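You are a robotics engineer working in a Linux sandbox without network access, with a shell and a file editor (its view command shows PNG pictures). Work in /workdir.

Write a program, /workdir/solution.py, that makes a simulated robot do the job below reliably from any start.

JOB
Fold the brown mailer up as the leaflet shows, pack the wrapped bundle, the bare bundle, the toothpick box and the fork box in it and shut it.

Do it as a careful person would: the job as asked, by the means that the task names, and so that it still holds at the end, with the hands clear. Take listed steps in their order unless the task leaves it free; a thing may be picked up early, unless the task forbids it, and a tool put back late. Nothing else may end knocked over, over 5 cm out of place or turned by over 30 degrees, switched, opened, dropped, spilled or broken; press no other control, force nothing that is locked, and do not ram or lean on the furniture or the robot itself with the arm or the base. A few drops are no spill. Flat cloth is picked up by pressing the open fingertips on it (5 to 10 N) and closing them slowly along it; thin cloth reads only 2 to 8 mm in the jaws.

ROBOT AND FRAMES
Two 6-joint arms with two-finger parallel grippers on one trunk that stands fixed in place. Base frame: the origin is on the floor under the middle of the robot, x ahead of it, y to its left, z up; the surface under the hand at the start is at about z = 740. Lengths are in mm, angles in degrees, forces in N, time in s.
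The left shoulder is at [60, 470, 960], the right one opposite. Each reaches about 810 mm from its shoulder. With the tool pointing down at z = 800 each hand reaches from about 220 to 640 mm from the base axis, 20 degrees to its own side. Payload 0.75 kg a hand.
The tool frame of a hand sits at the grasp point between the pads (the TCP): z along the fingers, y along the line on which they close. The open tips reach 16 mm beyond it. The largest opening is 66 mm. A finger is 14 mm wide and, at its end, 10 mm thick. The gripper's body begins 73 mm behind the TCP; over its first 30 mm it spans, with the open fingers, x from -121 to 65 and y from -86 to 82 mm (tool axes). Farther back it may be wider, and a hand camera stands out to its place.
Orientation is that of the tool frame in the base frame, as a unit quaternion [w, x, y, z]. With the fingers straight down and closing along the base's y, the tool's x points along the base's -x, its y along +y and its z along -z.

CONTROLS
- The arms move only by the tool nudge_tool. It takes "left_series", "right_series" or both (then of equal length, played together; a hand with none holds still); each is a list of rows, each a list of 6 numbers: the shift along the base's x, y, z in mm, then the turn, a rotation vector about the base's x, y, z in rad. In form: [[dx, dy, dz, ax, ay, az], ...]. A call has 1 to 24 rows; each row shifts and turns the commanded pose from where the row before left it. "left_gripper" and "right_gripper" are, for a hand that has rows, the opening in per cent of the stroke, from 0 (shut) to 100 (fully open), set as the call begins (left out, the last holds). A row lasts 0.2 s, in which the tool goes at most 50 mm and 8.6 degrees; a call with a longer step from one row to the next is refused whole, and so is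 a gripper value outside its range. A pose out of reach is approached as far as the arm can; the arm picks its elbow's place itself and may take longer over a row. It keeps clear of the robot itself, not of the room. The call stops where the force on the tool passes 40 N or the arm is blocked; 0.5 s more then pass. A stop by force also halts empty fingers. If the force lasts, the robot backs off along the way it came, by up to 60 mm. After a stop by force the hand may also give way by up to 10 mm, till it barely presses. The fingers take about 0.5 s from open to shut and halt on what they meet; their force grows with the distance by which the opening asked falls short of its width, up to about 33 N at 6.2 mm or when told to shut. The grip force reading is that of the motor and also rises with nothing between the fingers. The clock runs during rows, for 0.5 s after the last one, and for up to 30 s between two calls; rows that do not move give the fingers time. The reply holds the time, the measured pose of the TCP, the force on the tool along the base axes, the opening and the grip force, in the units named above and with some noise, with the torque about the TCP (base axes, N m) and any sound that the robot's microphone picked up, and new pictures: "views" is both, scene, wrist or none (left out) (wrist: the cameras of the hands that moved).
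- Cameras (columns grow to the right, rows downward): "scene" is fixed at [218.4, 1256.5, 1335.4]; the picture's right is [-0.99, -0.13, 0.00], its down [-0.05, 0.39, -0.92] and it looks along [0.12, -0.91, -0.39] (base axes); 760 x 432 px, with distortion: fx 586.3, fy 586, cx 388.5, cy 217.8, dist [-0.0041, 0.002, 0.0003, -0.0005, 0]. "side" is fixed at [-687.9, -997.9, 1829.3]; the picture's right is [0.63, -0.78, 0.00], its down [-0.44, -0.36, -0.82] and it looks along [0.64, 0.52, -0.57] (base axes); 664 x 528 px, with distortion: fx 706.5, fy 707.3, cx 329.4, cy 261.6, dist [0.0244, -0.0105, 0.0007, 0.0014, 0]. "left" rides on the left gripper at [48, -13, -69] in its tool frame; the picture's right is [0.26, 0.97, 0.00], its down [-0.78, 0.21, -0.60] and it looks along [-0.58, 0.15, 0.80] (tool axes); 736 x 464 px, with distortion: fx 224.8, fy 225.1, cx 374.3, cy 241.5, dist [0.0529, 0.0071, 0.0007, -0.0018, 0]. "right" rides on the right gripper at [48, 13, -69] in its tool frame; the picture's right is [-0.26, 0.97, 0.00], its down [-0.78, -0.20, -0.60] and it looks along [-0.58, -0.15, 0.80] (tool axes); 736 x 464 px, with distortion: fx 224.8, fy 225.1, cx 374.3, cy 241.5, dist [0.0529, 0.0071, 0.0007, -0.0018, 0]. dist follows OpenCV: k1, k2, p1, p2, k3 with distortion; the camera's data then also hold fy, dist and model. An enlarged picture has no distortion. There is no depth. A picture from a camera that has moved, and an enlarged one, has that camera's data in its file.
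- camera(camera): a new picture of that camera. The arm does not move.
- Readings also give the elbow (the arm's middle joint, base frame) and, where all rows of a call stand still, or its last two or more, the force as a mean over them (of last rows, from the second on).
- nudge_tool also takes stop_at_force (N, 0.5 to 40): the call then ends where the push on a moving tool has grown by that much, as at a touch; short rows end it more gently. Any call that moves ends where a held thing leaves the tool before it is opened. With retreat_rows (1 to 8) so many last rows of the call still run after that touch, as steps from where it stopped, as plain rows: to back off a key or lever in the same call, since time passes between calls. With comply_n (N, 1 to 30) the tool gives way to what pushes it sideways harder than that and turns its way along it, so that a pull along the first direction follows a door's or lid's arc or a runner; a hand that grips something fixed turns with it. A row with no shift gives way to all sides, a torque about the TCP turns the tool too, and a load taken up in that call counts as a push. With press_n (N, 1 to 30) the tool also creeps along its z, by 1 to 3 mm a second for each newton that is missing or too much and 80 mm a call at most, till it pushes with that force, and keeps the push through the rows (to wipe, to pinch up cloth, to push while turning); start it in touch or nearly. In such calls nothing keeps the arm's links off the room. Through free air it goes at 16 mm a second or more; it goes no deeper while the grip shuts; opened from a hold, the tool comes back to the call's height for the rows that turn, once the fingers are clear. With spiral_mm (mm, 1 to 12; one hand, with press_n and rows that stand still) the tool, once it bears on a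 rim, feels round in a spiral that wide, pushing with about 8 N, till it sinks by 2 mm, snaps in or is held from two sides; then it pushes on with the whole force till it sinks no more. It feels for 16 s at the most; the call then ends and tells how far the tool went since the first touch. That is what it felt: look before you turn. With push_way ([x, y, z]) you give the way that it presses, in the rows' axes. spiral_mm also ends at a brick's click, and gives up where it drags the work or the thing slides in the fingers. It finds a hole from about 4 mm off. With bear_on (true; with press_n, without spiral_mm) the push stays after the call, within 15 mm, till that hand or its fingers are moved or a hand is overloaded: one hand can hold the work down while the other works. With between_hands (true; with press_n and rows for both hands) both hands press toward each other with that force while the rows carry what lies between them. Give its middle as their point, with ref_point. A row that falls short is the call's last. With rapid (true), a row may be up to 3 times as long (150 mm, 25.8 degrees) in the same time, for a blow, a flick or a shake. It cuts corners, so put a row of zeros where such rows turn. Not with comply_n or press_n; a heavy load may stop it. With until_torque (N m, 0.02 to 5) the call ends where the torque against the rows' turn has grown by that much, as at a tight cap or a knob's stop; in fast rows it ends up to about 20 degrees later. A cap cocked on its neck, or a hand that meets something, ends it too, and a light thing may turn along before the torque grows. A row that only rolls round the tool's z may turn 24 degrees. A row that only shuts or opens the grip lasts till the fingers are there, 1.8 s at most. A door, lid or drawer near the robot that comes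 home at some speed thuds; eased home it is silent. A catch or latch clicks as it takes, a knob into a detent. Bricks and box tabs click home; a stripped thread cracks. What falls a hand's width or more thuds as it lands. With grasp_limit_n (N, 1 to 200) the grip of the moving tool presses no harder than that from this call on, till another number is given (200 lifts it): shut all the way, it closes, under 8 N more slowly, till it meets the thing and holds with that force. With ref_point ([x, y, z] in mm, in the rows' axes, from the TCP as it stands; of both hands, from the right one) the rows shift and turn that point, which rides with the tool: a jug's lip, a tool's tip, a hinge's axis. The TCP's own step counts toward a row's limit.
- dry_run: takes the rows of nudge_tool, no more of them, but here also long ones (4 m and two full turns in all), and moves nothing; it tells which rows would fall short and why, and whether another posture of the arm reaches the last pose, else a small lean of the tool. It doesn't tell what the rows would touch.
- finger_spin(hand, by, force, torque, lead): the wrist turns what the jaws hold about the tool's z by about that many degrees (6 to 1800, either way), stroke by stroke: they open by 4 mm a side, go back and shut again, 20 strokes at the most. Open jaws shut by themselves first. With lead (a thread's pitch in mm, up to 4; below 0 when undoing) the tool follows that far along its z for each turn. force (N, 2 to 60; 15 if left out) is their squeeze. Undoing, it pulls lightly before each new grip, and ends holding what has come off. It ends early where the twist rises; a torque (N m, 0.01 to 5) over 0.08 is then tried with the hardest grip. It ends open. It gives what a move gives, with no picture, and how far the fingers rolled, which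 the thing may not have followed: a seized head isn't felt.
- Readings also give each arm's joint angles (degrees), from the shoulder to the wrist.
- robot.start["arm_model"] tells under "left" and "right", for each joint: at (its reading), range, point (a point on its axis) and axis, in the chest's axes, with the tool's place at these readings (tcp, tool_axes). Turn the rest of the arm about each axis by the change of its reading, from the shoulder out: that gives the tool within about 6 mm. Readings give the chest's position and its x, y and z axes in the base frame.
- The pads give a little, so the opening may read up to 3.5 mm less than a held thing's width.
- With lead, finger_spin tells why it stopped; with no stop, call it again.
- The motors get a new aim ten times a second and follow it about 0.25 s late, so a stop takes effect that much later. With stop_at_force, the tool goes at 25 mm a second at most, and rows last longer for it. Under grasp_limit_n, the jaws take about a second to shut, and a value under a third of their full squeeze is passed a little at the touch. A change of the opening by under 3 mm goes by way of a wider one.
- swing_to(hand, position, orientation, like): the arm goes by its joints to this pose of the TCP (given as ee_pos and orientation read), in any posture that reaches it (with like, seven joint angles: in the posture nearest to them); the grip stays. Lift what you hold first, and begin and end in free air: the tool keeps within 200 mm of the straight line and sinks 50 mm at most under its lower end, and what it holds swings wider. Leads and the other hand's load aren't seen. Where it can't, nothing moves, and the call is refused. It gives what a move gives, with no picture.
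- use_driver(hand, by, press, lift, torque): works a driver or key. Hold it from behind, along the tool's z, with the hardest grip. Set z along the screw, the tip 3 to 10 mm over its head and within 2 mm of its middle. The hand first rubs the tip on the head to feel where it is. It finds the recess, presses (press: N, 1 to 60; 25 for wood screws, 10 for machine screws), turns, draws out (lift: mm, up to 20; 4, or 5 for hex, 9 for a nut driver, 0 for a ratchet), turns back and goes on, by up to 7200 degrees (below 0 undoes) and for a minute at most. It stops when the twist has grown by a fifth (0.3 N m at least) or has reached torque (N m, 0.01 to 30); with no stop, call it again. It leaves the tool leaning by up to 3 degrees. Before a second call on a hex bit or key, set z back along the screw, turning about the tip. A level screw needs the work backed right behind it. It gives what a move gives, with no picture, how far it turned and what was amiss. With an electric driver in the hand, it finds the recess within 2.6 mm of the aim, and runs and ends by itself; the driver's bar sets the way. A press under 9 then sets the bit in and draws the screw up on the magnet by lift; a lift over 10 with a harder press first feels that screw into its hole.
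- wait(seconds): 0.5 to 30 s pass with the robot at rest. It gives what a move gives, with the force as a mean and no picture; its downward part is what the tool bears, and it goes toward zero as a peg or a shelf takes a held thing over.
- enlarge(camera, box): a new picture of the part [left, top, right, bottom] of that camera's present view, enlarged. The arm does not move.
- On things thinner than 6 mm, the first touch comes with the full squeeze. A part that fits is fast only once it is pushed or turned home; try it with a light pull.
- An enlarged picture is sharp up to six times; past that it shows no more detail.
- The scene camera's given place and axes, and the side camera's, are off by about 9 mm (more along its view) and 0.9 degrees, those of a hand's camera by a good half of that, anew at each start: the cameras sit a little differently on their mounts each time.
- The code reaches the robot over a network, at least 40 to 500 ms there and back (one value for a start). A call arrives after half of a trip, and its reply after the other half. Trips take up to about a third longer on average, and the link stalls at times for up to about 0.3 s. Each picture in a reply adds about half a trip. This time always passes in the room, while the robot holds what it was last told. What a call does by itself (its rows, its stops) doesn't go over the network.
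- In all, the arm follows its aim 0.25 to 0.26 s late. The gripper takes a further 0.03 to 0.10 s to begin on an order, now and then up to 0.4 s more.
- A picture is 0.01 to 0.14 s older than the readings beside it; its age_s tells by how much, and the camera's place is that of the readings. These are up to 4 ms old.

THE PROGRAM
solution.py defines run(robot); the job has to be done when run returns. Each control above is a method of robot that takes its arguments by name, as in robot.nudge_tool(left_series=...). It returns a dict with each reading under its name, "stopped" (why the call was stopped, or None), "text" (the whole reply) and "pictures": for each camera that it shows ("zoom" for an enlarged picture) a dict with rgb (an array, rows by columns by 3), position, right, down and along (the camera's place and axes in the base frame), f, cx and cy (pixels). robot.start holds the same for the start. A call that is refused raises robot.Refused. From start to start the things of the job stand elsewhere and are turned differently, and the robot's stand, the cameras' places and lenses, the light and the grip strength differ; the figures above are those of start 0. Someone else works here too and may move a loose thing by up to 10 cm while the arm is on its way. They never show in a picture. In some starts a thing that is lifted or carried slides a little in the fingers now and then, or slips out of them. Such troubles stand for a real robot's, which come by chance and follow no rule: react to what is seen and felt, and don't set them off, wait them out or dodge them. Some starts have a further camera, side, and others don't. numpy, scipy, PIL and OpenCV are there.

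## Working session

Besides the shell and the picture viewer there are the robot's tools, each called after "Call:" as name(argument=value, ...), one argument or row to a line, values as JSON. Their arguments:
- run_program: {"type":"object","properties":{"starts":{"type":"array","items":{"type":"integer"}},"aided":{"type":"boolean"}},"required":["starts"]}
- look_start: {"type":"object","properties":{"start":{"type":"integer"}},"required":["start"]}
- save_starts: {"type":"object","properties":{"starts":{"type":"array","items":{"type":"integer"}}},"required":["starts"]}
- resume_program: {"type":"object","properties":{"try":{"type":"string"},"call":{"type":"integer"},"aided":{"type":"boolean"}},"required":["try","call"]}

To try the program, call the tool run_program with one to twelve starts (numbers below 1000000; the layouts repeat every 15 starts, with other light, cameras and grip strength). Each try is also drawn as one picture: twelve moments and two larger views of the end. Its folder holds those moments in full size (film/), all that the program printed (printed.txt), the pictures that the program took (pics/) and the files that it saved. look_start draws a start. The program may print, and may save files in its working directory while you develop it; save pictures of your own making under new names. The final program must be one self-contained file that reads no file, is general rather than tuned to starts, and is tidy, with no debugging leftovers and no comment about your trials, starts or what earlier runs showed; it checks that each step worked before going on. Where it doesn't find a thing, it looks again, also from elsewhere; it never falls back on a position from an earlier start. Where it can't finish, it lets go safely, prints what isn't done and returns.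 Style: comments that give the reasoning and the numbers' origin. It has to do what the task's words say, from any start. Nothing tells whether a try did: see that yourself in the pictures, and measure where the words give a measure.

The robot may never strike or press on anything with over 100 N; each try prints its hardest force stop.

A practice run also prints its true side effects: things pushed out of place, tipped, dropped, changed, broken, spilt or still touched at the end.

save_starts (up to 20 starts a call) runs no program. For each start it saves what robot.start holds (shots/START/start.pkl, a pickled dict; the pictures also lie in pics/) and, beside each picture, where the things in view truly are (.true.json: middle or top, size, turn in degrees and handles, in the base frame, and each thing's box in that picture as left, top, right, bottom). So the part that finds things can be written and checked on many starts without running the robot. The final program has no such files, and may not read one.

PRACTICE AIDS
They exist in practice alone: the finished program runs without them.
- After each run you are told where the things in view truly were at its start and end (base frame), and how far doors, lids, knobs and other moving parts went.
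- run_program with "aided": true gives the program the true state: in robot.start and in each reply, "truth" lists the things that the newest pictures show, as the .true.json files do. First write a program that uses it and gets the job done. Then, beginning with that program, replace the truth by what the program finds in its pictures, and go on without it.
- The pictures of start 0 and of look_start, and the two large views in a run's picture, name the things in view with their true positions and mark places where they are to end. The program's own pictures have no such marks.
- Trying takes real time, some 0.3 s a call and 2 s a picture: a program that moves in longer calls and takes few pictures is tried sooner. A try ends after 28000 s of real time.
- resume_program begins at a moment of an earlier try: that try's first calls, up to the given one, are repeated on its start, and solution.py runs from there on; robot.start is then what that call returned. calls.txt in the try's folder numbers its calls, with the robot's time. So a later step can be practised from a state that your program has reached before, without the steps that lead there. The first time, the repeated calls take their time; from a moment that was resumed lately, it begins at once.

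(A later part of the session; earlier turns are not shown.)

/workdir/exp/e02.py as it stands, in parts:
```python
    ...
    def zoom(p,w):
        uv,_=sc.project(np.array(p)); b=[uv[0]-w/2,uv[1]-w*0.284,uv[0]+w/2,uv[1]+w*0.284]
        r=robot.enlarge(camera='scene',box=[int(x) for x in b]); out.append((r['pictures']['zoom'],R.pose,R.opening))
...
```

```bash
cd /workdir && cat src/i_walls.py src/h_job.py
```

```text
# ---------------------------------------------------------------------------
# Front and back wall
# ---------------------------------------------------------------------------
FACE = np.array([PAD_X, 0, TIP[2]])     # the shut fingers' end, at its edge on the camera's side
UPRIGHT = 68.0                          # a wall or ear that rests at this angle is pulled upright by the later folds
STRIDE = 46.0                           # the opening at which 5.3 degrees of roll put the fingers' ends 6 mm apart
# By the arms' kinematics, all poses at the box are in reach and clear of the robot's stand when it stands here.
WORK_X, WORK_Y, WORK_YAW = 361.0, 35.0, 4.0


class Walls(Cell):
    def hold_down(self, hand, T, force=15.0):
        """Sets the shut fingers on the card at the pose T and presses. With the friction of fingers (0.5) and table
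        (0.35), 15 N hold the mailer against twice the push that a crease needs."""
        self.move({hand: raised(T, 25)}, grip={hand: 0}, free=[hand])
        self.move({hand: [T, (T, -force * EZ)]}, speed=30)

    def pinch(self, hand):
        """Shuts the jaws on card, on which they read 1.6 to 3.6 mm."""
        self.set_grip(hand, 0)
        LOG("pinch", self.arms[hand].opening, ANG(self.reply))
        if not 0.8 < self.arms[hand].opening < 8:
            raise Halt("the jaws missed the card")

    def lift_edge(self, hand, crease, radius, rest, top, push):
        """Raises a panel by its cut edge from the angle `rest` to `top`, while the other hand holds the mailer.
        `crease` lies on the table with x from that edge to the crease. Returns a function for more moves on that arc.

        No finger gets under card that lies flat. So one of the spread fingers butts the edge and takes it 10 mm up by
        friction; the hand rolls till the other finger's end is 6 mm below the card, and that one takes over as a ramp.
        """
        holder, way = other(hand), crease[:3, 0]
        held, press = self.arms[holder].goal, self.arms[holder].push
        half, level, low = STRIDE / 2 + PAD_Y, 0.0, np.degrees(10 / radius)

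        def finger(angle, lean, roll=0.0, yaw=0.0, corner=0, up=6.0, gap=0.0):
            """The edge meets the fingers `up` from their ends: both of them, or the outer corner (1, -1) of one."""
            R = rot(EZ, -yaw) @ rot(EY, -lean) @ rot(EX, roll) @ np.diag([1.0, -1, -1])
            x, z = radius * np.cos(np.radians(angle)), radius * np.sin(np.radians(angle))
            return crease @ pose(R, (-x - gap, corner * half, z + level) - R @ (FACE - corner * half * EY - up * EZ))

        def first(angle, gap=0.0, roll=-2):
            return finger(angle, -5, roll, 3, 1, 0, gap)

        def bear(poses, forces, rise, speed):
            """The holding hand pushes back, so that the soft arms do not carry the mailer off."""
            forces = np.broadcast_to(forces, len(poses))
            self.move({hand: [(T, force * way + rise * EZ) for T, force in zip(poses, forces)],
                       holder: [(held, press - 0.6 * force * way) for force in forces]}, speed=speed)

        def arc(angles, forces, rise=1.0):
            bear([finger(a, min(a - 1, 24), up=np.interp(a, (22, 45), (6, 8))) for a in angles], forces, rise, 40)

        def ahead():
            """Without card to bear on, each newton of the push carries the fingers about 2.5 mm on."""
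            return (tip_of(self.arms[hand].pose) - tip_of(self.arms[hand].goal)) @ way

        def walk():
            """Feels for the table and the edge, and hands the edge from one finger to the other."""
            nonlocal level, radius
            self.move({hand: first(low, 9)}, speed=60, grip={hand: STRIDE}, free=[hand])
            self.move({hand: [first(0, 7), (first(0, 7), -7 * EZ)]}, speed=20)
            level = np.clip(apply(self.arms[hand].pose, FACE - half * EY)[2] - TABLE, -6, 4)
            self.move({hand: [(first(0, 7), -2 * EZ), (first(0), -2 * EZ)]}, speed=15)
            bear([first(0)], push, -1, 10)
            LOG("butt", level, ahead())
            if ahead() > 1.5 * push:
                return False
            radius -= np.clip(ahead(), -3, 3)
            bear([first(0.9 * low), first(low, roll=5.3), finger(low, -5, 5.3, 0, 1, 0), finger(low, -5, 5.3, -3, -1)],
                 push, 0, 20)
            bear([finger(1.2 * low, 0, 0, -3, -1), finger(1.6 * low, 4)], push, 0.5, 40)
            LOG("lift", ahead(), ANG(self.reply))
            return ahead() < 1.5 * push
        if rest > 6:    # the edge stands over 10 mm high already
            self.move({hand: finger(rest, min(rest - 1, 24), gap=14)}, speed=60, grip={hand: STRIDE}, free=[hand])
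            bear([finger(rest, min(rest - 1, 24))], push / 2, 0, 15)
        else:
            for _ in range(4):
                if walk():
                    break
                bear([finger(2 * low, 0), finger(2 * low, 0, gap=14)], 0, 0, 40)
            else:
                raise Halt("an edge keeps slipping off the fingers")
        angles = steps(max(rest, 1.6 * low), top, 5)
        arc(angles, np.interp(angles, (10, 30), (0.7 * push, push - 3)))
        return arc

    def berth(self):
        """Where the flat blank is worked on: the left hand just reaches its back wall, and the robot's stand leaves
        the right one room at its front edge. Sideways it moves 10 mm at most, for the things that lie beside it."""
        y = self.frame[1, 3]
        return on_table(383, y + np.clip(30 - y, -10, 10), 0)

    def raise_front_edge(self):
        """With the back wall held down, floor and front wall rise as one about the back crease. From 66 degrees they
        spring back to about 35, which leaves the front wall in the air for the jaws."""
        hold = self.at("left", (103, 45, CARD), (0, -0.15, -1))
        self.travel({"left": raised(hold, 70), "right": self.at("right", (-125, 110, 110), across=EX)})
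        self.hold_down("left", hold)
        self.angles["rock"] = rest = self.angles["back"]
        if rest > 28:
            return
        self.move({"right": self.at("right", (-130, 0, 50 + 2 * rest), across=EX)})
        arc = self.lift_edge("right", self.frame @ pose(p=HALF_DEPTH * EX), HALF_DEPTH - FRONT_END, rest, 66, 6)
        self.wait(20)
        arc(steps(66, 34, 5), 1, 0)
        self.move({"right": self.shifted(self.arms["right"].goal, -22, 0, -5)}, speed=25)

    def fold_front_wall(self):
        """Pinches the raised front wall, lays the floor back on the table, draws the mailer to where it is finished
        and overbends the wall to 131 degrees, the most that the hand's body allows. The hand keeps hold of it."""
        def grip(angle, frame, x=-86.0):
            return self.on("right", "front", {"front": angle}, (x, 95, 0), (1, -0.22, 0), EY, frame)

        def slanted(tilt, x):
            """In line with the wall the hand would hit the stand, so the wide jaws come on 22 degrees steeper."""
            floor = tilted(self.frame, tilt)
            front = panel_poses(floor, self.angles)["front"]
            slant = turn_about(np.array([-99.0, 0, 0]), EY, max(0, 22 - rest))
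            return front @ slant @ inv(front) @ grip(rest, floor, x)

        def bend(grips, down):
            self.move({"right": [(T, -down * EZ) for T in grips]}, speed=50)
        rest, tilt = self.angles["front"], max(self.angles["rock"], 35)
        self.move({"right": slanted(tilt, -132)}, grip={"right": 60}, free=["right"])
        if not self.look(["right"], {"rock": tilt, "back": tilt}, tolerance=0.15) or self.angles["rock"] < 26:
            raise Halt("the front edge has not stayed up")
        flat, rest, tilt = self.frame, self.angles["front"], self.angles["rock"]
        home, first = on_table(WORK_X, flat[1, 3], WORK_YAW), max(rest, 40)
        self.move({"right": [slanted(tilt, -128), slanted(tilt, -86)]}, speed=60)
        self.pinch("right")
        self.move({"left": [self.arms["left"].goal, self.back_off("left", 50), self.at("left", (0, 230, 170))]})
        bend([grip(a, tilted(flat, tilt)) for a in steps(max(rest, 22), first, 8)], 0)
        bend([grip(first + s * (80 - first), tilted(flat, tilt * (1 - s))) for s in steps(0, 1, 0.2)], 4)
        bend([grip(80 + 25 * s, blend(flat, home, s)) for s in steps(0, 1, 0.2)], 3)
        self.frame = home
        self.angles.update(rock=0.0, front=80.0)
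        bend([grip(a, home) for a in steps(105, 131, 6)], 6)
        self.wait(40)
        bend([grip(a, home) for a in steps(131, 80, 8)], 0)

    def fold_back_wall(self):
        """Back wall, lid and tuck flap still stand out as one straight board. The left hand pinches it from the side
        and swings it over to 133 degrees, the most that the robot's body allows; it comes to rest at about 80."""
        def grip(angle, y=102.0, roll=0.0):
            return self.on("left", "tuck", {"back": angle}, (242, y, 0), -EY, (1, 0, -roll))

        def swing(first, last, down):
            self.move({"left": [(grip(a), -down * EZ) for a in steps(first, last, 6)]}, speed=60)
        # A little high and rolled, the hand keeps its body 10 mm above the things on the table.
        back = self.angles["back"]
        self.move({"left": [grip(back + 25, 200), grip(back + 4, 150, 0.12)]}, grip={"left": 60}, free=["left"])
        if not self.look(["left"], {"back": back, "front": 80.0}, tolerance=0.15) or self.angles["back"] < 20:
            raise Halt("the lid is not where it can be gripped")
        rest = self.angles["back"] + 6
        self.move({"left": [grip(rest - 2, 145, 0.12), grip(rest - 2, roll=0.12), grip(rest)]}, speed=60)
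        self.pinch("left")
        # The right hand holds the floor till the board is upright. Then it makes room, and the left one bears down.
        self.set_grip("right", 24)
        self.move({"right": self.back_off("right", 55)})
        self.move({"right": self.at("right", (0, 40, 85), (0.25, 0, -1), EX)}, grip={"right": 0})
        self.hold_down("right", self.at("right", (0, 25, CARD), (0.25, 0, -1), EX))
        swing(rest, 90, 0)
        self.move({"left": (grip(90), -8 * EZ), "right": self.arms["right"].goal}, speed=60)
        self.move({"right": [self.back_off("right", 70), self.at("right", (-60, 260, 130), across=EY)]})
        self.angles["back"] = 77.0
        swing(90, 133, 8)
        LOG(ANG(self.reply))
        self.wait(40)
        swing(133, 80, 4)
        self.move({"left": grip(80)})
        self.set_grip("left", 50)
        self.move({"left": self.back_off("left", 60)})
        self.move({"left": self.shifted(self.arms["left"].goal, -100, 60, 0)})

    def fold_long_walls(self):
        """Goes on from whatever state the two walls are in."""
        if self.angles["front"] < UPRIGHT or self.angles["rock"] > 4:
            if self.angles["front"] < 20 and self.angles["back"] < 45 and not self.lies_at(self.berth(), 20, 6):
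                self.line_up(self.berth())
            self.raise_front_edge()
            self.fold_front_wall()
        else:
            hold = self.at("right", (22, 25, CARD), (0, -0.2, -1), EX)
            self.travel({"right": raised(hold, 130), "left": self.at("left", (0, 230, 170))})
            self.hold_down("right", hold)
        self.fold_back_wall()

    def stand(self, *names):
        return min(self.angles[name] for name in names) > UPRIGHT

    def make_long_walls(self):
        self.line_up(self.berth())
        # What is left if the step breaks off: the edge raised, the front wall half done, nothing, the back half done.
        mishaps = [{"front": front, "back": back, "rock": rock}
                   for front, back, rock in ((1, 32, 32), (66, 30, 30), (1, 1, 0), (77, 45, 0))]
        self.until(partial(self.stand, "front", "back"), self.fold_long_walls,
                   {"front": 77.0, "back": 77.0, "rock": 0.0}, mishaps)


# ---------------------------------------------------------------------------
# Watching the mailer and moving it as a whole. From here on a hand's pose is written for the left hand in the mailer's
# frame, as the fingertips' place, the way they point and the side that the camera is on. Where a hand leans, that
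# keeps its body, which spans 170 mm, clear of the card and of the other arm.
# ---------------------------------------------------------------------------
PARK = (-50, 255, 115)      # beside the mailer, and 95 mm over the things that lie there
# From these poses a hand sees its half of the mailer past its open fingers.
LOOKOUTS = (((-70, 150, 170), (0.4, -0.4, -1), (-1, 0.7, 0)), ((-20, 260, 200), (0, -0.5, -1), (-0.3, 1, 0)))
# These show the flat blank with the wrist turned in many ways, so that the joints' offsets can be told apart.
STATIONS = (((-30, 170, 190), (0, 0, -1), (-1, 0.6, 0)), ((-70, 140, 120), (0.35, -0.2, -1), (-1, 0.1, 0)),
            ((10, 200, 120), (0, -0.5, -1), (-0.2, 1, 0)), ((-70, 200, 90), (0.1, -0.4, -1), (-0.8, 0.8, 0)),
            ((-40, 130, 110), (-0.1, 0, -1), (-1, -0.3, 0)), LOOKOUTS[0])


class Cell(Rig):
    """The arms together with what is known of the cameras and the mailer."""

    def __init__(self, robot):
        super().__init__(robot)
        self.frame = None                        # the mailer's pose on the table
        self.angles = dict.fromkeys(HINGES + ["rock"], 0.0)
        self.scene_start = View(robot.start["pictures"]["scene"])
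        self.scene = self.scene_start.given      # the scene camera's true pose, once it is calibrated

    def at(self, hand, place, along=(0, 0, -1), across=(-1, 0, 0), point=TIP):
        """A hand's pose, given in the mailer's frame as for the left hand and mirrored for the right one."""
        mirror = np.array([1, SIDE[hand], 1])
        return self.frame @ hand_pose(mirror * place, mirror * along, mirror * across, mirror * point)

    def on(self, hand, panel, angles, place, along, across, frame=None):
        """The same in the flat coordinates of a panel, with the creases at these angles."""
        mirror = np.array([1, SIDE[hand], 1])
        poses = panel_poses(self.frame if frame is None else frame, {**self.angles, **angles})
        return poses[panel] @ hand_pose(mirror * place, mirror * along, mirror * across)

    def shifted(self, T, *shift):
        """A pose shifted along the mailer's axes."""
        return pose(p=self.frame[:3, :3] @ shift) @ T

    def local(self, point):
        return apply(inv(self.frame), point)

    def parked(self, hand, like=None):
        """Upright beside the mailer, where the hand has room to roll; rolled as it is for the pose `like`."""
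        arm = self.arms[hand]
        T = self.at(hand, PARK)
        # Wherever the mailer lies, the hand stays clear of the robot's stand and well within its reach.
        T[:2, 3] = np.clip(T[:2, 3] * (1, SIDE[hand]), (290, 200), (400, 400)) * (1, SIDE[hand])
        q, w = arm.chain.inverse(T), arm.chain.inverse(arm.goal if like is None else like)
        q[5] = np.clip(w[5] + w[3] * np.cos(np.radians(w[4])), -170, 170)
        return arm.chain.forward(q)

    def park(self, *hands):
        self.move({hand: self.parked(hand) for hand in hands}, speed=170, free=hands)

    def travel(self, goals, opening=0.0):
        """Takes hands to new poses by way of their parking places, and does the rolling there."""
        self.move({hand: [self.parked(hand), self.parked(hand, T), T] for hand, T in goals.items()}, speed=170,
                  grip=dict.fromkeys(goals, opening), free=goals)

    def withdraw(self):
        """Lets go and takes both hands out of the work: back along the fingers, up, outward and then to the side.
        The lower hand goes last, as it may be holding the mailer down against a sprung flap."""
        for hand in sorted(HANDS, key=lambda hand: -tip_of(self.arms[hand].pose)[2]):
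            arm = self.arms[hand]
            for _ in range(3):
                try:
                    grip = {hand: min(arm.opening + 10, OPEN)} if arm.opening > 1 else None
                    self.move({hand: arm.goal}, grip=grip, pause=3)
                    ways = (self.back_off(hand, 45), raised(arm.goal, 30))
                    back = next((T for T in ways if arm.chain.margin(T) >= 0), arm.goal)
                    _, y, z = self.local(tip_of(back))
                    up = raised(back, max(0, 100 - z))
                    out = self.shifted(up, 0, SIDE[hand] * max(0, 230 - SIDE[hand] * y), 0)
                    self.move({hand: [T for T in (back, up, out) if arm.chain.margin(T) >= 0]}, speed=70)
                    self.park(hand)
                    break
                except Trouble:
                    continue

    def hand_view(self, hand):
        view = View(self.robot.camera(camera=hand)["pictures"][hand])
        view.pose, view.tint = self.arms[hand].pose @ self.arms[hand].mount, self.arms[hand].tint
        return view

    def scene_view(self):
        """The mailer's part of the scene camera's picture, enlarged: 640 mm take in the flat blank however it lies."""
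        whole = self.scene_start
        middle, depth = whole.project(apply(self.frame, (50, 0, 50)), self.scene)
        half = whole.size / whole.size[0] * 320 / depth * whole.K[0, 0]
        middle = np.clip(middle, half, whole.size - half)
        box = [int(edge) for edge in (*(middle - half), *(middle + half))]
        view = View(self.robot.enlarge(camera="scene", box=box)["pictures"]["zoom"])
        view.pose, view.tint = self.scene @ inv(whole.given) @ view.given, table_tint(whole)
        return view

    def look(self, hands, expected=None, mishaps=(), tolerance=0.09):
        """Measures the mailer from where these hands are and with the scene camera, and tells whether it was made out.
        `expected` holds the angles that the last step should have left, `mishaps` those that it may have left.
        A true shape misfits by up to 0.06; a look from close by, with the hands in the way, needs more tolerance."""
        views = [self.hand_view(hand) for hand in hands] + [self.scene_view()]
        likely = [expected, {}, *mishaps] if expected else [{}]
        states = [(self.frame, {**self.angles, **angles}) for angles in likely]
        loose = [name for name in expected or () if name != "rock"]
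        SHOT(self, views, states, loose)
        state, misfit = find_mailer(views, states, loose)
        LOOKED(self, state, misfit, expected or {})
        if misfit < tolerance:
            self.frame, self.angles = state
        return misfit < tolerance

    def shows(self, hand, angles):
        """Whether the pictures fit these angles better than those last measured."""
        shape = Silhouette([self.hand_view(hand), self.scene_view()], self.frame)
        LOG("shows", shape.score((self.frame, {**self.angles, **angles})) - shape.score((self.frame, self.angles)), ANG(self.robot.last))
        return shape.score((self.frame, {**self.angles, **angles})) > shape.score((self.frame, self.angles))

    def inspect(self, expected=None, mishaps=()):
        for lookout in LOOKOUTS:
            self.travel({hand: self.at(hand, *lookout) for hand in HANDS}, OPEN)
            if self.look(HANDS, expected, mishaps):
                return
        raise Trouble("the mailer is not as expected, and its shape cannot be made out")

    def attempt(self, action):
        """Does a step. If that breaks off, the hands are taken out so that the mailer can be looked at."""
        try:
            action()
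        except Trouble as trouble:
            print("A step broke off:", trouble)
            LOG("HALT", trouble)
            self.withdraw()

    def until(self, done, action, expected=None, mishaps=(), tries=3):
        """Repeats a step, with a look after each try, till it has worked."""
        for _ in range(tries):
            if done():
                return
            LOG("STEP", getattr(action, "func", action).__name__, "t=%.0f" % self.reply["time_s"])
            self.attempt(action)
            self.inspect(expected, mishaps)
            SAVE(self, "")
        if not done():
            raise Trouble(f"a step has not worked in {tries} tries")

    def slide(self, target):
        """Clamps the mailer between the hands with 5 N and slides it. The flat blank is taken by its back ears' edges,
        with the fingers bearing on the table so that they cannot ride over them; the box by its side walls."""
        flat = self.angles["back"] < 45
        x, y, z, lean, down = (78, 184.5, -1, -0.1, 3) if flat else (0, 141, 24, 0.7, 0)
        edge, level = TIP - PAD_Y * EY, dict.fromkeys(HANDS, z)

        def clamp(gap, up=0.0, squeeze=0.0):
            return {hand: (self.at(hand, (x, y + gap, level[hand] + up), (0, -lean, -1), -EX, edge),
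                           -SIDE[hand] * squeeze * self.frame[:3, 1] - down * (up == 0) * EZ) for hand in HANDS}

        def through(stages, speed):
            self.move({hand: [stage[hand] for stage in stages] for hand in HANDS}, speed=speed)
        self.travel({hand: T for hand, (T, _) in clamp(14, 25).items()})
        # A push of over 7 N gets past the joints' friction, so the readings then tell where the table is.
        self.move({hand: (T, 2.5 * push) for hand, (T, push) in clamp(12).items()}, speed=25)
        if flat:
            for hand, arm in self.arms.items():
                level[hand] = np.clip(apply(arm.pose, TIP - SIDE[hand] * PAD_Y * EY)[2] - TABLE, -6, 3)
        through([clamp(12), clamp(0, 0, 5)], 20)
        LOG("clamp", level["left"], level["right"], *[(tip_of(a.pose) - tip_of(a.goal)) @ self.frame[:3, :3] for a in self.arms.values()])
        start, stages = self.frame, []
        for s in steps(0, 1, 0.2):
            self.frame = blend(start, target, s)
            stages.append(clamp(0, 0, 5))
        through(stages, 30)
        through([clamp(0), clamp(10, 2), clamp(14, 25)], 50)

    def lies_at(self, target, mm, degrees):
        off = inv(target) @ self.frame
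        return np.linalg.norm(off[:2, 3]) < mm and abs(yaw_of(off)) < degrees

    def line_up(self, target):
        self.until(partial(self.lies_at, target, 8, 2.5), partial(self.slide, target))

    def survey(self):
        """Calibrates both arms and the scene camera on the blank. Tells whether all pictures agree."""
        sightings, views = [], {hand: [] for hand in HANDS}
        for station in STATIONS:
            self.move({hand: self.at(hand, *station) for hand in HANDS}, free=HANDS, pause=1)
            for hand in HANDS:
                views[hand].append(self.hand_view(hand))
                seen = sight_blank(views[hand][-1])
                if seen:
                    sightings.append((hand, self.arms[hand].joints, *seen))
        mounts = {hand: fit_mount(views[hand], self.arms[hand].given_mount) for hand in HANDS}
        if not all(mounts[hand] and sum(sighting[0] == hand for sighting in sightings) >= 3 for hand in HANDS):
            return False
        self.frame, misses = calibrate(self.arms, sightings, mounts, self.frame)
        LOG("survey", len(sightings), misses, self.frame[:2, 3], yaw_of(self.frame), *[self.arms[h].offset for h in HANDS])
        for _ in range(2):
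            view = self.scene_view()
            seen = sight_blank(view)
            if seen:
                self.scene = self.frame @ seen[0] @ inv(view.given) @ self.scene_start.given
                return np.median(misses) < 5
            self.park(*HANDS)
        return False

    def find(self):
        """Finds the flat blank, by either hand's camera or the scene camera, and surveys it."""
        views = [View(self.robot.start["pictures"][camera]) for camera in (*HANDS, "scene")]
        for height in (240, 200, 280):
            frame, agreement = max(map(find_blank, views), key=lambda found: found[1] > 0.5)
            LOG("find", agreement)
            if agreement > 0.3:
                self.frame = frame
                if self.survey():
                    BIAS(self)
                    return
            self.move({hand: hand_pose((330, SIDE[hand] * 150, TABLE + height), -EZ, -EX) for hand in HANDS},
                      free=HANDS)
            views = [self.hand_view(hand) for hand in HANDS[::-1]]
        raise Trouble("the flat mailer cannot be made out")
```

```bash
cd /workdir && cat tmp/util.py | head -40; for s in 343 344 345 346 347 348 349 350 351 352 353 354; do ls runs/085_start$s/pics/*zoom.png | tail -1; done; ls runs/085_start349; ls runs/085_start349/film; cat runs/085_start349/printed.txt
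```

```text
import json, glob, pickle, sys
sys.path.insert(0,'/workdir/tmp')
for _f in sorted(glob.glob(__import__('os').environ.get('SRC','/workdir/src')+'/[a-y]_*.py')): exec(compile(open(_f).read(),_f,'exec'))
np.set_printoptions(precision=2,suppress=True,linewidth=200)
def loadpic(p):
    j=json.load(open(p[:-4]+'.json')); j['rgb']=cv2.imread(p)[...,::-1]; return j
def true_frame(things):
    T={t['name']:t for t in things}
    c=np.array(T['brown mailer']['centre'][:2]); yaw=np.radians(T['brown mailer']['yaw']+90)
    F={'left inner wall':(0,201),'right inner wall':(0,-201),'left outer wall':(0,137.2),'right outer wall':(0,-137.2),'left wall top':(0,194.4),'right wall top':(0,-194.4),'front wall':(-55.5,0),'back wall':(55.5,0),'left front ear':(-84.7,133.8),'right front ear':(-84.7,-133.8),'left back ear':(84.7,133.8),'right back ear':(84.7,-133.8)}
    A=[(0,0)];B=[c]
    for n,p in F.items():
        if 'brown mailer '+n in T: A.append(p);B.append(T['brown mailer '+n]['pivot'][:2])
    A=np.array(A,float);B=np.array(B,float); a=A-A.mean(0); b=B-B.mean(0)
    yaw=np.arctan2((a[:,0]*b[:,1]-a[:,1]*b[:,0]).sum(),(a*b).sum()); R=rot(EZ,np.degrees(yaw))
    return pose(R,np.append(B.mean(0)-R[:2,:2]@A.mean(0),740))
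def draw(view,frame,angles,im=None,col=(0,255,0),scale=1):
    if im is None: im=cv2.resize(np.ascontiguousarray(view.rgb[...,::-1]),None,fx=scale,fy=scale,interpolation=cv2.INTER_CUBIC)
    P=panel_poses(frame,angles)
    for n in NAMES:
        c=np.array(PANELS[n][3],float); pts=np.concatenate([np.linspace(a,b,12) for a,b in zip(c,np.roll(c,-1,0))])
        W=apply(P[n],np.c_[pts,np.zeros(len(pts))]); uv,d=view.project(W)
        k,t=cast(P,view.pose[:3,3],W-view.pose[:3,3]); vis=(t>0.985)&(d>5)
        uv=(uv+0.5)*scale-0.5
        for i in range(len(uv)-1):
            if vis[i] and vis[i+1] and np.abs(uv[i:i+2]).max()<5000: cv2.line(im,tuple(np.round(uv[i]*8).astype(int)),tuple(np.round(uv[i+1]*8).astype(int)),col,1,cv2.LINE_AA,3)
    return im
def tile(ims,cols,path,w=None):
    w=w or ims[0].shape[1]; h=int(ims[0].shape[0]*w/ims[0].shape[1])
    def fit(m):
        k=min(w/m.shape[1],h/m.shape[0]); m=cv2.resize(m,(int(m.shape[1]*k),int(m.shape[0]*k)),interpolation=cv2.INTER_AREA); o=np.zeros((h,w,3),np.uint8); o[:m.shape[0],:m.shape[1]]=m; return o
    ims=[fit(m) for m in ims]
    while len(ims)%cols: ims.append(np.zeros_like(ims[0]))
    cv2.imwrite(path,np.vstack([np.hstack(ims[i:i+cols]) for i in range(0,len(ims),cols)]))
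def load_shot(p):
    d=pickle.load(open(p,'rb')); V=[]
    for v in d['views']:
        K=v['K']; T=v['pose']
        w=View(dict(rgb=cv2.imdecode(v['png'],1),f=K[0,0],fy=K[1,1],cx=K[0,2],cy=K[1,2],right=T[:3,0],down=T[:3,1],along=T[:3,2],position=T[:3,3])); w.tint=v['tint']; V.append(w)
    d['V']=V; d['tangles']={**d['states'][0][1],**{k:v for k,v in d['true'].items() if k in HINGES}}
runs/085_start343/pics/507_zoom.png
runs/085_start344/pics/507_zoom.png
runs/085_start345/pics/571_zoom.png
runs/085_start346/pics/528_zoom.png
runs/085_start347/pics/508_zoom.png
runs/085_start348/pics/519_zoom.png
runs/085_start349/pics/155_zoom.png
runs/085_start350/pics/529_zoom.png
runs/085_start351/pics/533_zoom.png
runs/085_start352/pics/507_zoom.png
runs/085_start353/pics/571_zoom.png
runs/085_start354/pics/587_zoom.png
calls.txt
film
film.png
pics
printed.txt
solution.py
00_0s.png
01_22s.png
02_39s.png
03_63s.png
04_85s.png
05_128s.png
06_173s.png
07_207s.png
08_268s.png
09_318s.png
10_379s.png
11_446s.png
Done: find the mailer
A step broke off: the lid is not where it can be gripped
A step broke off: the lid is not where it can be gripped
Stopped: a step has not worked in 3 tries
Not done: fold up the front and back wall, fold in the left ears, fold in the right ears, lock the right side wall, lock the left side wall, pack the wrapped bundle, pack the bare bundle, pack the toothpick box, pack the fork box, shut the lid
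```

```bash
cd /workdir && cat src/f_arm.py src/c_mailer.py src/m_main.py
```

```text
# ---------------------------------------------------------------------------
# Moving the arms
# ---------------------------------------------------------------------------
# A joint comes to rest behind its command. These figures, in degrees for each joint, are a least-squares fit of
# readings against commands.
SAG = np.array([0, 0.2, 0.083, 0.3, 0.18, 0])               # per N m of the arm's own weight
DRAG = np.array([0.17, 0.62, 0.0, 0.15, 0.28, 0.18])        # friction, against the way the joint last turned
LOAD_DRAG = np.array([0, 0.08, 0.15, 0, 0, 0])              # more friction per N m
GIVE = 1 / np.array([2.4, 4.6, 4.0, 0.9, 1.4, 0.3])         # per N m from outside
NO_PUSH = np.zeros(3)


class Arm:
    """Turns wanted true poses into commanded ones, and readings into true poses."""

    def __init__(self, start, hand):
        self.name = hand
        self.chain = Chain(start, hand)
        self.offset = np.zeros(6)        # the true joint angles less their readings
        view = View(start["pictures"][hand])
        self.tint = table_tint(view)
        self.given_mount = inv(read_pose(start, hand)) @ view.given
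        self.mount = self.given_mount    # the camera in the tool frame
        self.trim = np.zeros(6)          # what is learnt of the lag beyond the fitted figures
        self.out_of_step = False         # whether the robot's commanded pose may differ from `sent`
        self.update(start)
        self.rebase()

    def update(self, reply):
        self.joints = self.chain.inverse(read_pose(reply, self.name), reply[self.name + "_joint angles"][5] < 0)
        self.opening = reply[self.name + "_opening"]

    @property
    def pose(self):
        """Where the tool truly is."""
        return self.chain.forward(self.joints + self.offset)

    @property
    def goal(self):
        """Where it was last asked to be."""
        return self.chain.forward(self.aim + self.offset)

    def weight_torque(self, q):
        """N m at each joint, from rough link masses (kg) of an arm of this size."""
        T, axes, points = self.chain.frames(q)
        elbow, wrist = points[2], points[3]
        links = ((0.8, 0.69 * elbow + 0.31 * points[0], 2), (0.32, 0.65 * elbow + 0.35 * wrist, 3),
                 (0.41, 0.15 * elbow + 0.85 * wrist, 4), (0.72, apply(T, [-8, 0, -100]), 6))
        torque = np.zeros(6)
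        for mass, centre, carried_by in links:
            torque[:carried_by] += (np.cross(centre - points, -0.00981 * mass * EZ) * axes).sum(1)[:carried_by]
        return torque

    def command(self, q):
        """The commanded pose under which the arm rests at these readings with the present push."""
        load = self.weight_torque(q)
        T, axes, points = self.chain.frames(q)
        effort = (np.cross(tip_of(T) - points, self.push / 1000) * axes).sum(1)
        friction = self.heading * (DRAG + LOAD_DRAG * np.abs(load - effort))
        return self.chain.forward(q - SAG * load + GIVE * effort + friction + self.trim)

    def rebase(self, pushing=False):
        """At the start and after a stop the robot is told to stay just where it is. A call that ends on a row
        out of reach leaves it pushing, with a command that can only be found again in free air."""
        self.aim = self.joints.copy()    # the readings that the last row asked for
        if pushing:
            self.out_of_step = True
        else:
            self.heading = np.zeros(6)   # -1..1: which way each joint last turned
            self.push = NO_PUSH          # the force that the fingertips are to put on what they touch
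        self.sent = self.command(self.aim)

    def learn(self):
        """In free air, what the arm misses its aim by is lag. Only a part is taken over, since friction varies."""
        if self.out_of_step:
            self.sent, self.out_of_step = self.command(self.joints), False
        else:
            self.trim += 0.6 * np.clip(self.aim - self.joints, -0.6, 0.6)

    def row(self, joints, push):
        """The row that brings the arm to these true joint angles, pushing there with that force."""
        q = joints - self.offset
        self.heading = np.clip(self.heading + (q - self.aim) / 0.15, -1, 1)
        self.aim, self.push = q, push
        before, self.sent = self.sent, self.command(q)
        return [*(self.sent[:3, 3] - before[:3, 3]), *logm(self.sent[:3, :3] @ before[:3, :3].T)]


class Rig:
    """Both arms, moved together along paths of true poses."""

    def __init__(self, robot):
        self.robot = robot
        self.arms = {hand: Arm(robot.start, hand) for hand in HANDS}
        self.clicks = 0                  # how many the microphone has picked up

    def take(self, reply):
        self.clicks += sum(line.count("click") for line in reply["text"].split("\n") if line.startswith("heard"))
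        for arm in self.arms.values():
            arm.update(reply)
        KEEP(self, reply)

    def plan(self, paths, speed):
        """For each hand the (joints, push) of every row. A row lasts 0.2 s and changes a push by 3 N at most."""
        plan = {hand: [(arm.aim + arm.offset, arm.push)] for hand, arm in self.arms.items()}
        for k in range(max(map(len, paths.values()), default=1)):
            legs, rows = {}, 1
            for hand, arm in self.arms.items():
                a, pushed = b, push = plan[hand][-1]
                if k < len(paths.get(hand, ())):
                    T, push = paths[hand][k] if isinstance(paths[hand][k], tuple) else (paths[hand][k], NO_PUSH)
                    if arm.chain.margin(T) < 0:
                        raise Trouble(f"the {hand} arm does not reach far enough")
                    b = arm.chain.inverse(T)
                legs[hand] = a, b, pushed, push
                rows = max(rows, arm.chain.length(a, b) / (0.2 * speed), np.linalg.norm(push - pushed) / 3)
            for hand, (a, b, pushed, push) in legs.items():
                plan[hand] += [(self.arms[hand].chain.between(a, b, s), pushed + s * (push - pushed))
                               for s in steps(0, 1, 1 / (rows - 0.05))]
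        return {hand: rows[1:] for hand, rows in plan.items()}

    def move(self, paths, speed=120.0, grip=None, free=(), pause=0):
        """Runs each hand to a pose, or a (pose, push), or through a list of them; the k-th ones are reached together.

        `grip` holds openings in mm, `free` names hands that end in free air, and `pause` adds rows that stand still.
        """
        plan = self.plan({hand: path if isinstance(path, list) else [path] for hand, path in paths.items()}, speed)
        PLAN(self, plan, speed, grip)
        aims, rows = list(zip(*(plan[hand] for hand in HANDS))), []
        for both in aims + aims[-1:] * pause:
            row = np.array([self.arms[hand].row(*aim) for hand, aim in zip(HANDS, both)])
            # Where joints turn back, the allowance for friction can carry a row past its limits (50 mm, 0.15 rad).
            parts = int((np.linalg.norm(row.reshape(2, 2, 3), axis=2) / (49, 0.147)).max()) + 1
            rows += [row / parts] * parts
        grips = {hand + "_gripper": float(np.clip(100 * mm / OPEN, 0, 100)) for hand, mm in (grip or {}).items()}
        for first in range(0, len(rows), 24):
            series = {hand + "_series": np.array(rows[first:first + 24])[:, k].tolist() for k, hand in enumerate(HANDS)}
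            reply = self.robot.nudge_tool(**series, **(grips if first == 0 else {}))
            self.take(reply)
            TRACE(self, HANDS)
            if reply["stopped"] or "hand out of reach" in reply["text"]:
                for arm in self.arms.values():
                    arm.rebase(pushing=not reply["stopped"])
                raise Halt(reply["stopped"] or "an arm fell short")
        for hand in free:
            self.arms[hand].learn()

    def lean_on(self, paths, **options):
        """A move under a push, taken up again after a stop: the joints' friction can lift the reading to the robot's
        40 N, and card that slides along a finger can pass for a held thing leaving it. Pictures check the result."""
        for _ in range(3):
            try:
                return self.move(paths, **options)
            except Halt:
                continue

    def wait(self, seconds):
        for part in np.diff([*range(0, seconds, 30), seconds]):
            self.take(self.robot.wait(seconds=float(part)))

    def set_grip(self, hand, mm):
        """The fingers take up to a second, delays included; rows that stand still give them that time."""
        self.move({}, grip={hand: mm}, pause=3)

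    def back_off(self, hand, mm):
        """The pose that far back along the fingers."""
        return self.arms[hand].goal @ pose(p=(0, 0, -mm))


# ---------------------------------------------------------------------------
# The mailer. Its frame has the origin under the middle of the floor panel, X toward the lid, Y to the left and Z up.
# A crease's angle is 0 when flat and 90 when shut. All sizes are measured on rectified pictures of the flat blank.
# ---------------------------------------------------------------------------
CARD = 3.0                                              # its thickness
HALF_DEPTH, HALF_LENGTH, WALL = 55.5, 137.2, 56.8       # the floor and a wall's height, between the creases
# Where the other creases and edges lie on the flat blank. A side flap is an outer wall, a top and an inner wall.
FRONT_END, LID_X, TUCK_X, TUCK_END = -112.0, 112.3, 220.4, 272.0
EAR_Y, WING_Y, WING_END = 133.8, 126.2, 174.0
TOP_Y, INNER_Y, INNER_END = 194.4, 201.0, 255.0
TAB = 3.0                                               # how far the two tabs stand out from an inner wall's edge


def both_halves(points):
    return points + [(x, -y) for x, y in points[::-1]]


def die_cut():
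    """For each panel: its parent, a point on its crease, the way from the crease into it, and its outline."""
    ear = [(58.0, EAR_Y), (58.0, 180.5), (61.5, 184.5), (94.0, 184.5), (109.0, 160.0), (110.5, EAR_Y)]
    wing = [(113.5, WING_Y), (115.5, 134.0), (121.5, 144.0), (131.0, 154.0), (144.5, 164.0), (161.0, WING_END),
            (197.0, WING_END), (213.0, WING_Y)]
    panels = {
        "floor": (None, None, None, both_halves([(-HALF_DEPTH, HALF_LENGTH), (HALF_DEPTH, HALF_LENGTH)])),
        "front": ("floor", (-HALF_DEPTH, 0), (-1, 0), both_halves(
            [(-101.0, 0.1), (-104.0, 8.0), (FRONT_END, 11.0), (FRONT_END, EAR_Y), (-HALF_DEPTH, EAR_Y)])),
        "back": ("floor", (HALF_DEPTH, 0), (1, 0), both_halves([(HALF_DEPTH, EAR_Y), (LID_X, EAR_Y)])),
        "lid": ("back", (LID_X, 0), (1, 0), both_halves([(LID_X, WING_Y), (TUCK_X, WING_Y)])),
        "tuck": ("lid", (TUCK_X, 0), (1, 0), both_halves(
            [(TUCK_X, 122.5), (251.0, 122.0), (261.5, 119.0), (269.0, 111.5), (TUCK_END, 101.0)])),
    }

    def strip(half, first, last):
        return [(-half, first), (-half, last), (half, last), (half, first)]
    for hand, s in SIDE.items():
        for name, parent, y, outline in (
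                ("front ear", "front", EAR_Y, [(-x, y) for x, y in ear]),
                ("back ear", "back", EAR_Y, ear),
                ("wing", "lid", WING_Y, wing),
                ("outer", "floor", HALF_LENGTH, strip(56.3, HALF_LENGTH, TOP_Y)),
                ("top", hand + " outer", TOP_Y, strip(52.5, TOP_Y, INNER_Y)),
                ("inner", hand + " top", INNER_Y,
                 [(-52.5, INNER_Y), (-50.8, INNER_END), (50.8, INNER_END), (52.5, INNER_Y)])):
            panels[f"{hand} {name}"] = (parent, (0, s * y), (0, s), [(a, s * b) for a, b in outline])
    return panels


PANELS = die_cut()
NAMES = list(PANELS)
HINGES = NAMES[1:]
MAP_ORIGIN, MAP_SCALE = np.array([-130.0, -280.0]), 2


def panel_map():
    """The flat blank as a raster of panel numbers (-1: no card)."""
    raster = np.full((560 * MAP_SCALE, 420 * MAP_SCALE), -1, np.int16)
    for k, name in enumerate(NAMES):
        corners = (np.array(PANELS[name][3]) - MAP_ORIGIN) * MAP_SCALE
        cv2.fillPoly(raster, [np.round(corners).astype(np.int32)], k)
    return raster


PANEL_MAP = panel_map()


def panel_at(flat):
    cell = np.round(np.clip((flat[..., :2] - MAP_ORIGIN) * MAP_SCALE, 0, np.array(PANEL_MAP.shape[::-1]) - 1))
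    cell = cell.astype(int)
    return PANEL_MAP[cell[..., 1], cell[..., 0]]


def panel_poses(frame, angles):
    """For each panel the pose that takes its flat coordinates (z = 0 in mid-card) to the base frame."""
    poses = {"floor": frame @ pose(p=(0, 0, CARD / 2))}
    for name in HINGES:
        parent, point, way, _ = PANELS[name]
        poses[name] = poses[parent] @ turn_about(np.append(point, 0.0), np.cross(np.append(way, 0), EZ),
                                                 angles.get(name, 0.0))
    return poses


def tilted(frame, degrees):
    """The floor's frame when it is raised about the back crease."""
    return frame @ turn_about(np.array([HALF_DEPTH, 0, CARD / 2]), EY, degrees)


def edge_samples(spacing=7.0):
    """Points along every panel's rim, as rows of panel number, flat place and outward normal."""
    rows = []
    for k, name in enumerate(NAMES):
        corners = np.array(PANELS[name][3], float)
        for a, b in zip(corners, np.roll(corners, -1, 0)):
            length = np.linalg.norm(b - a)
            if length < 6:
                continue
            normal = np.array([b[1] - a[1], a[0] - b[0]]) / length
            if panel_at((a + b) / 2 + 1.5 * normal) == k:
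                normal = -normal
            count = max(1, int(length / spacing))
            rows += [[k, *(a + s * (b - a)), *normal] for s in (np.arange(count) + 0.5) / count]
    return np.array(rows)


RIM = edge_samples()


# ---------------------------------------------------------------------------
# The job
# ---------------------------------------------------------------------------
AGENDA = [("find the mailer", Cell.find),
          ("fold up the front and back wall", Walls.make_long_walls),
          *((f"fold in the {hand} ears", partial(Sides.make_ears, hand=hand)) for hand in HANDS),
          *((f"lock the {hand} side wall", partial(Sides.make_side, hand=hand)) for hand in HANDS[::-1]),
          *((f"pack the {thing.name}", partial(Packer.pack, thing=thing, place=place))
            for thing, place in zip(THINGS, PLACES)),
          ("shut the lid", Lid.make_lid)]


def run(robot):
    """Each step ends with a look from beside the mailer, so the hands are clear when the last one returns."""
    cell, left = None, list(AGENDA)
    try:
        cell = Lid(robot)
        while left:
            left[0][1](cell)
            print("Done:", left.pop(0)[0])
    except Exception as error:      # whatever it is, the hands must not stay in the work
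        print("Stopped:", error)
        print("Not done:", ", ".join(name for name, _ in left))
        LOG("TROUBLE", __import__("traceback").format_exc())
        if cell is not None and cell.frame is not None:
            with suppress(robot.Refused):
                cell.withdraw()
```

```bash
cd /workdir && python3 - <<'E'
import cv2,glob,numpy as np
ims=[]
for s in range(343,355):
    p=sorted(glob.glob(f'runs/085_start{s}/pics/*zoom.png'))[-1]
    im=cv2.imread(p); h,w=im.shape[:2]
    im=im[int(0.1*h):int(0.95*h),int(0.2*w):int(0.8*w)]
    im=cv2.resize(im,(400,int(400*im.shape[0]/im.shape[1])),interpolation=cv2.INTER_AREA)
    cv2.putText(im,str(s),(5,20),0,0.7,(0,255,255),2); ims.append(im)
h=min(i.shape[0] for i in ims); ims=[i[:h] for i in ims]
cv2.imwrite('tmp/ends085.png',np.vstack([np.hstack(ims[i:i+4]) for i in range(0,12,4)]))
E
```

```text
(no output)
```

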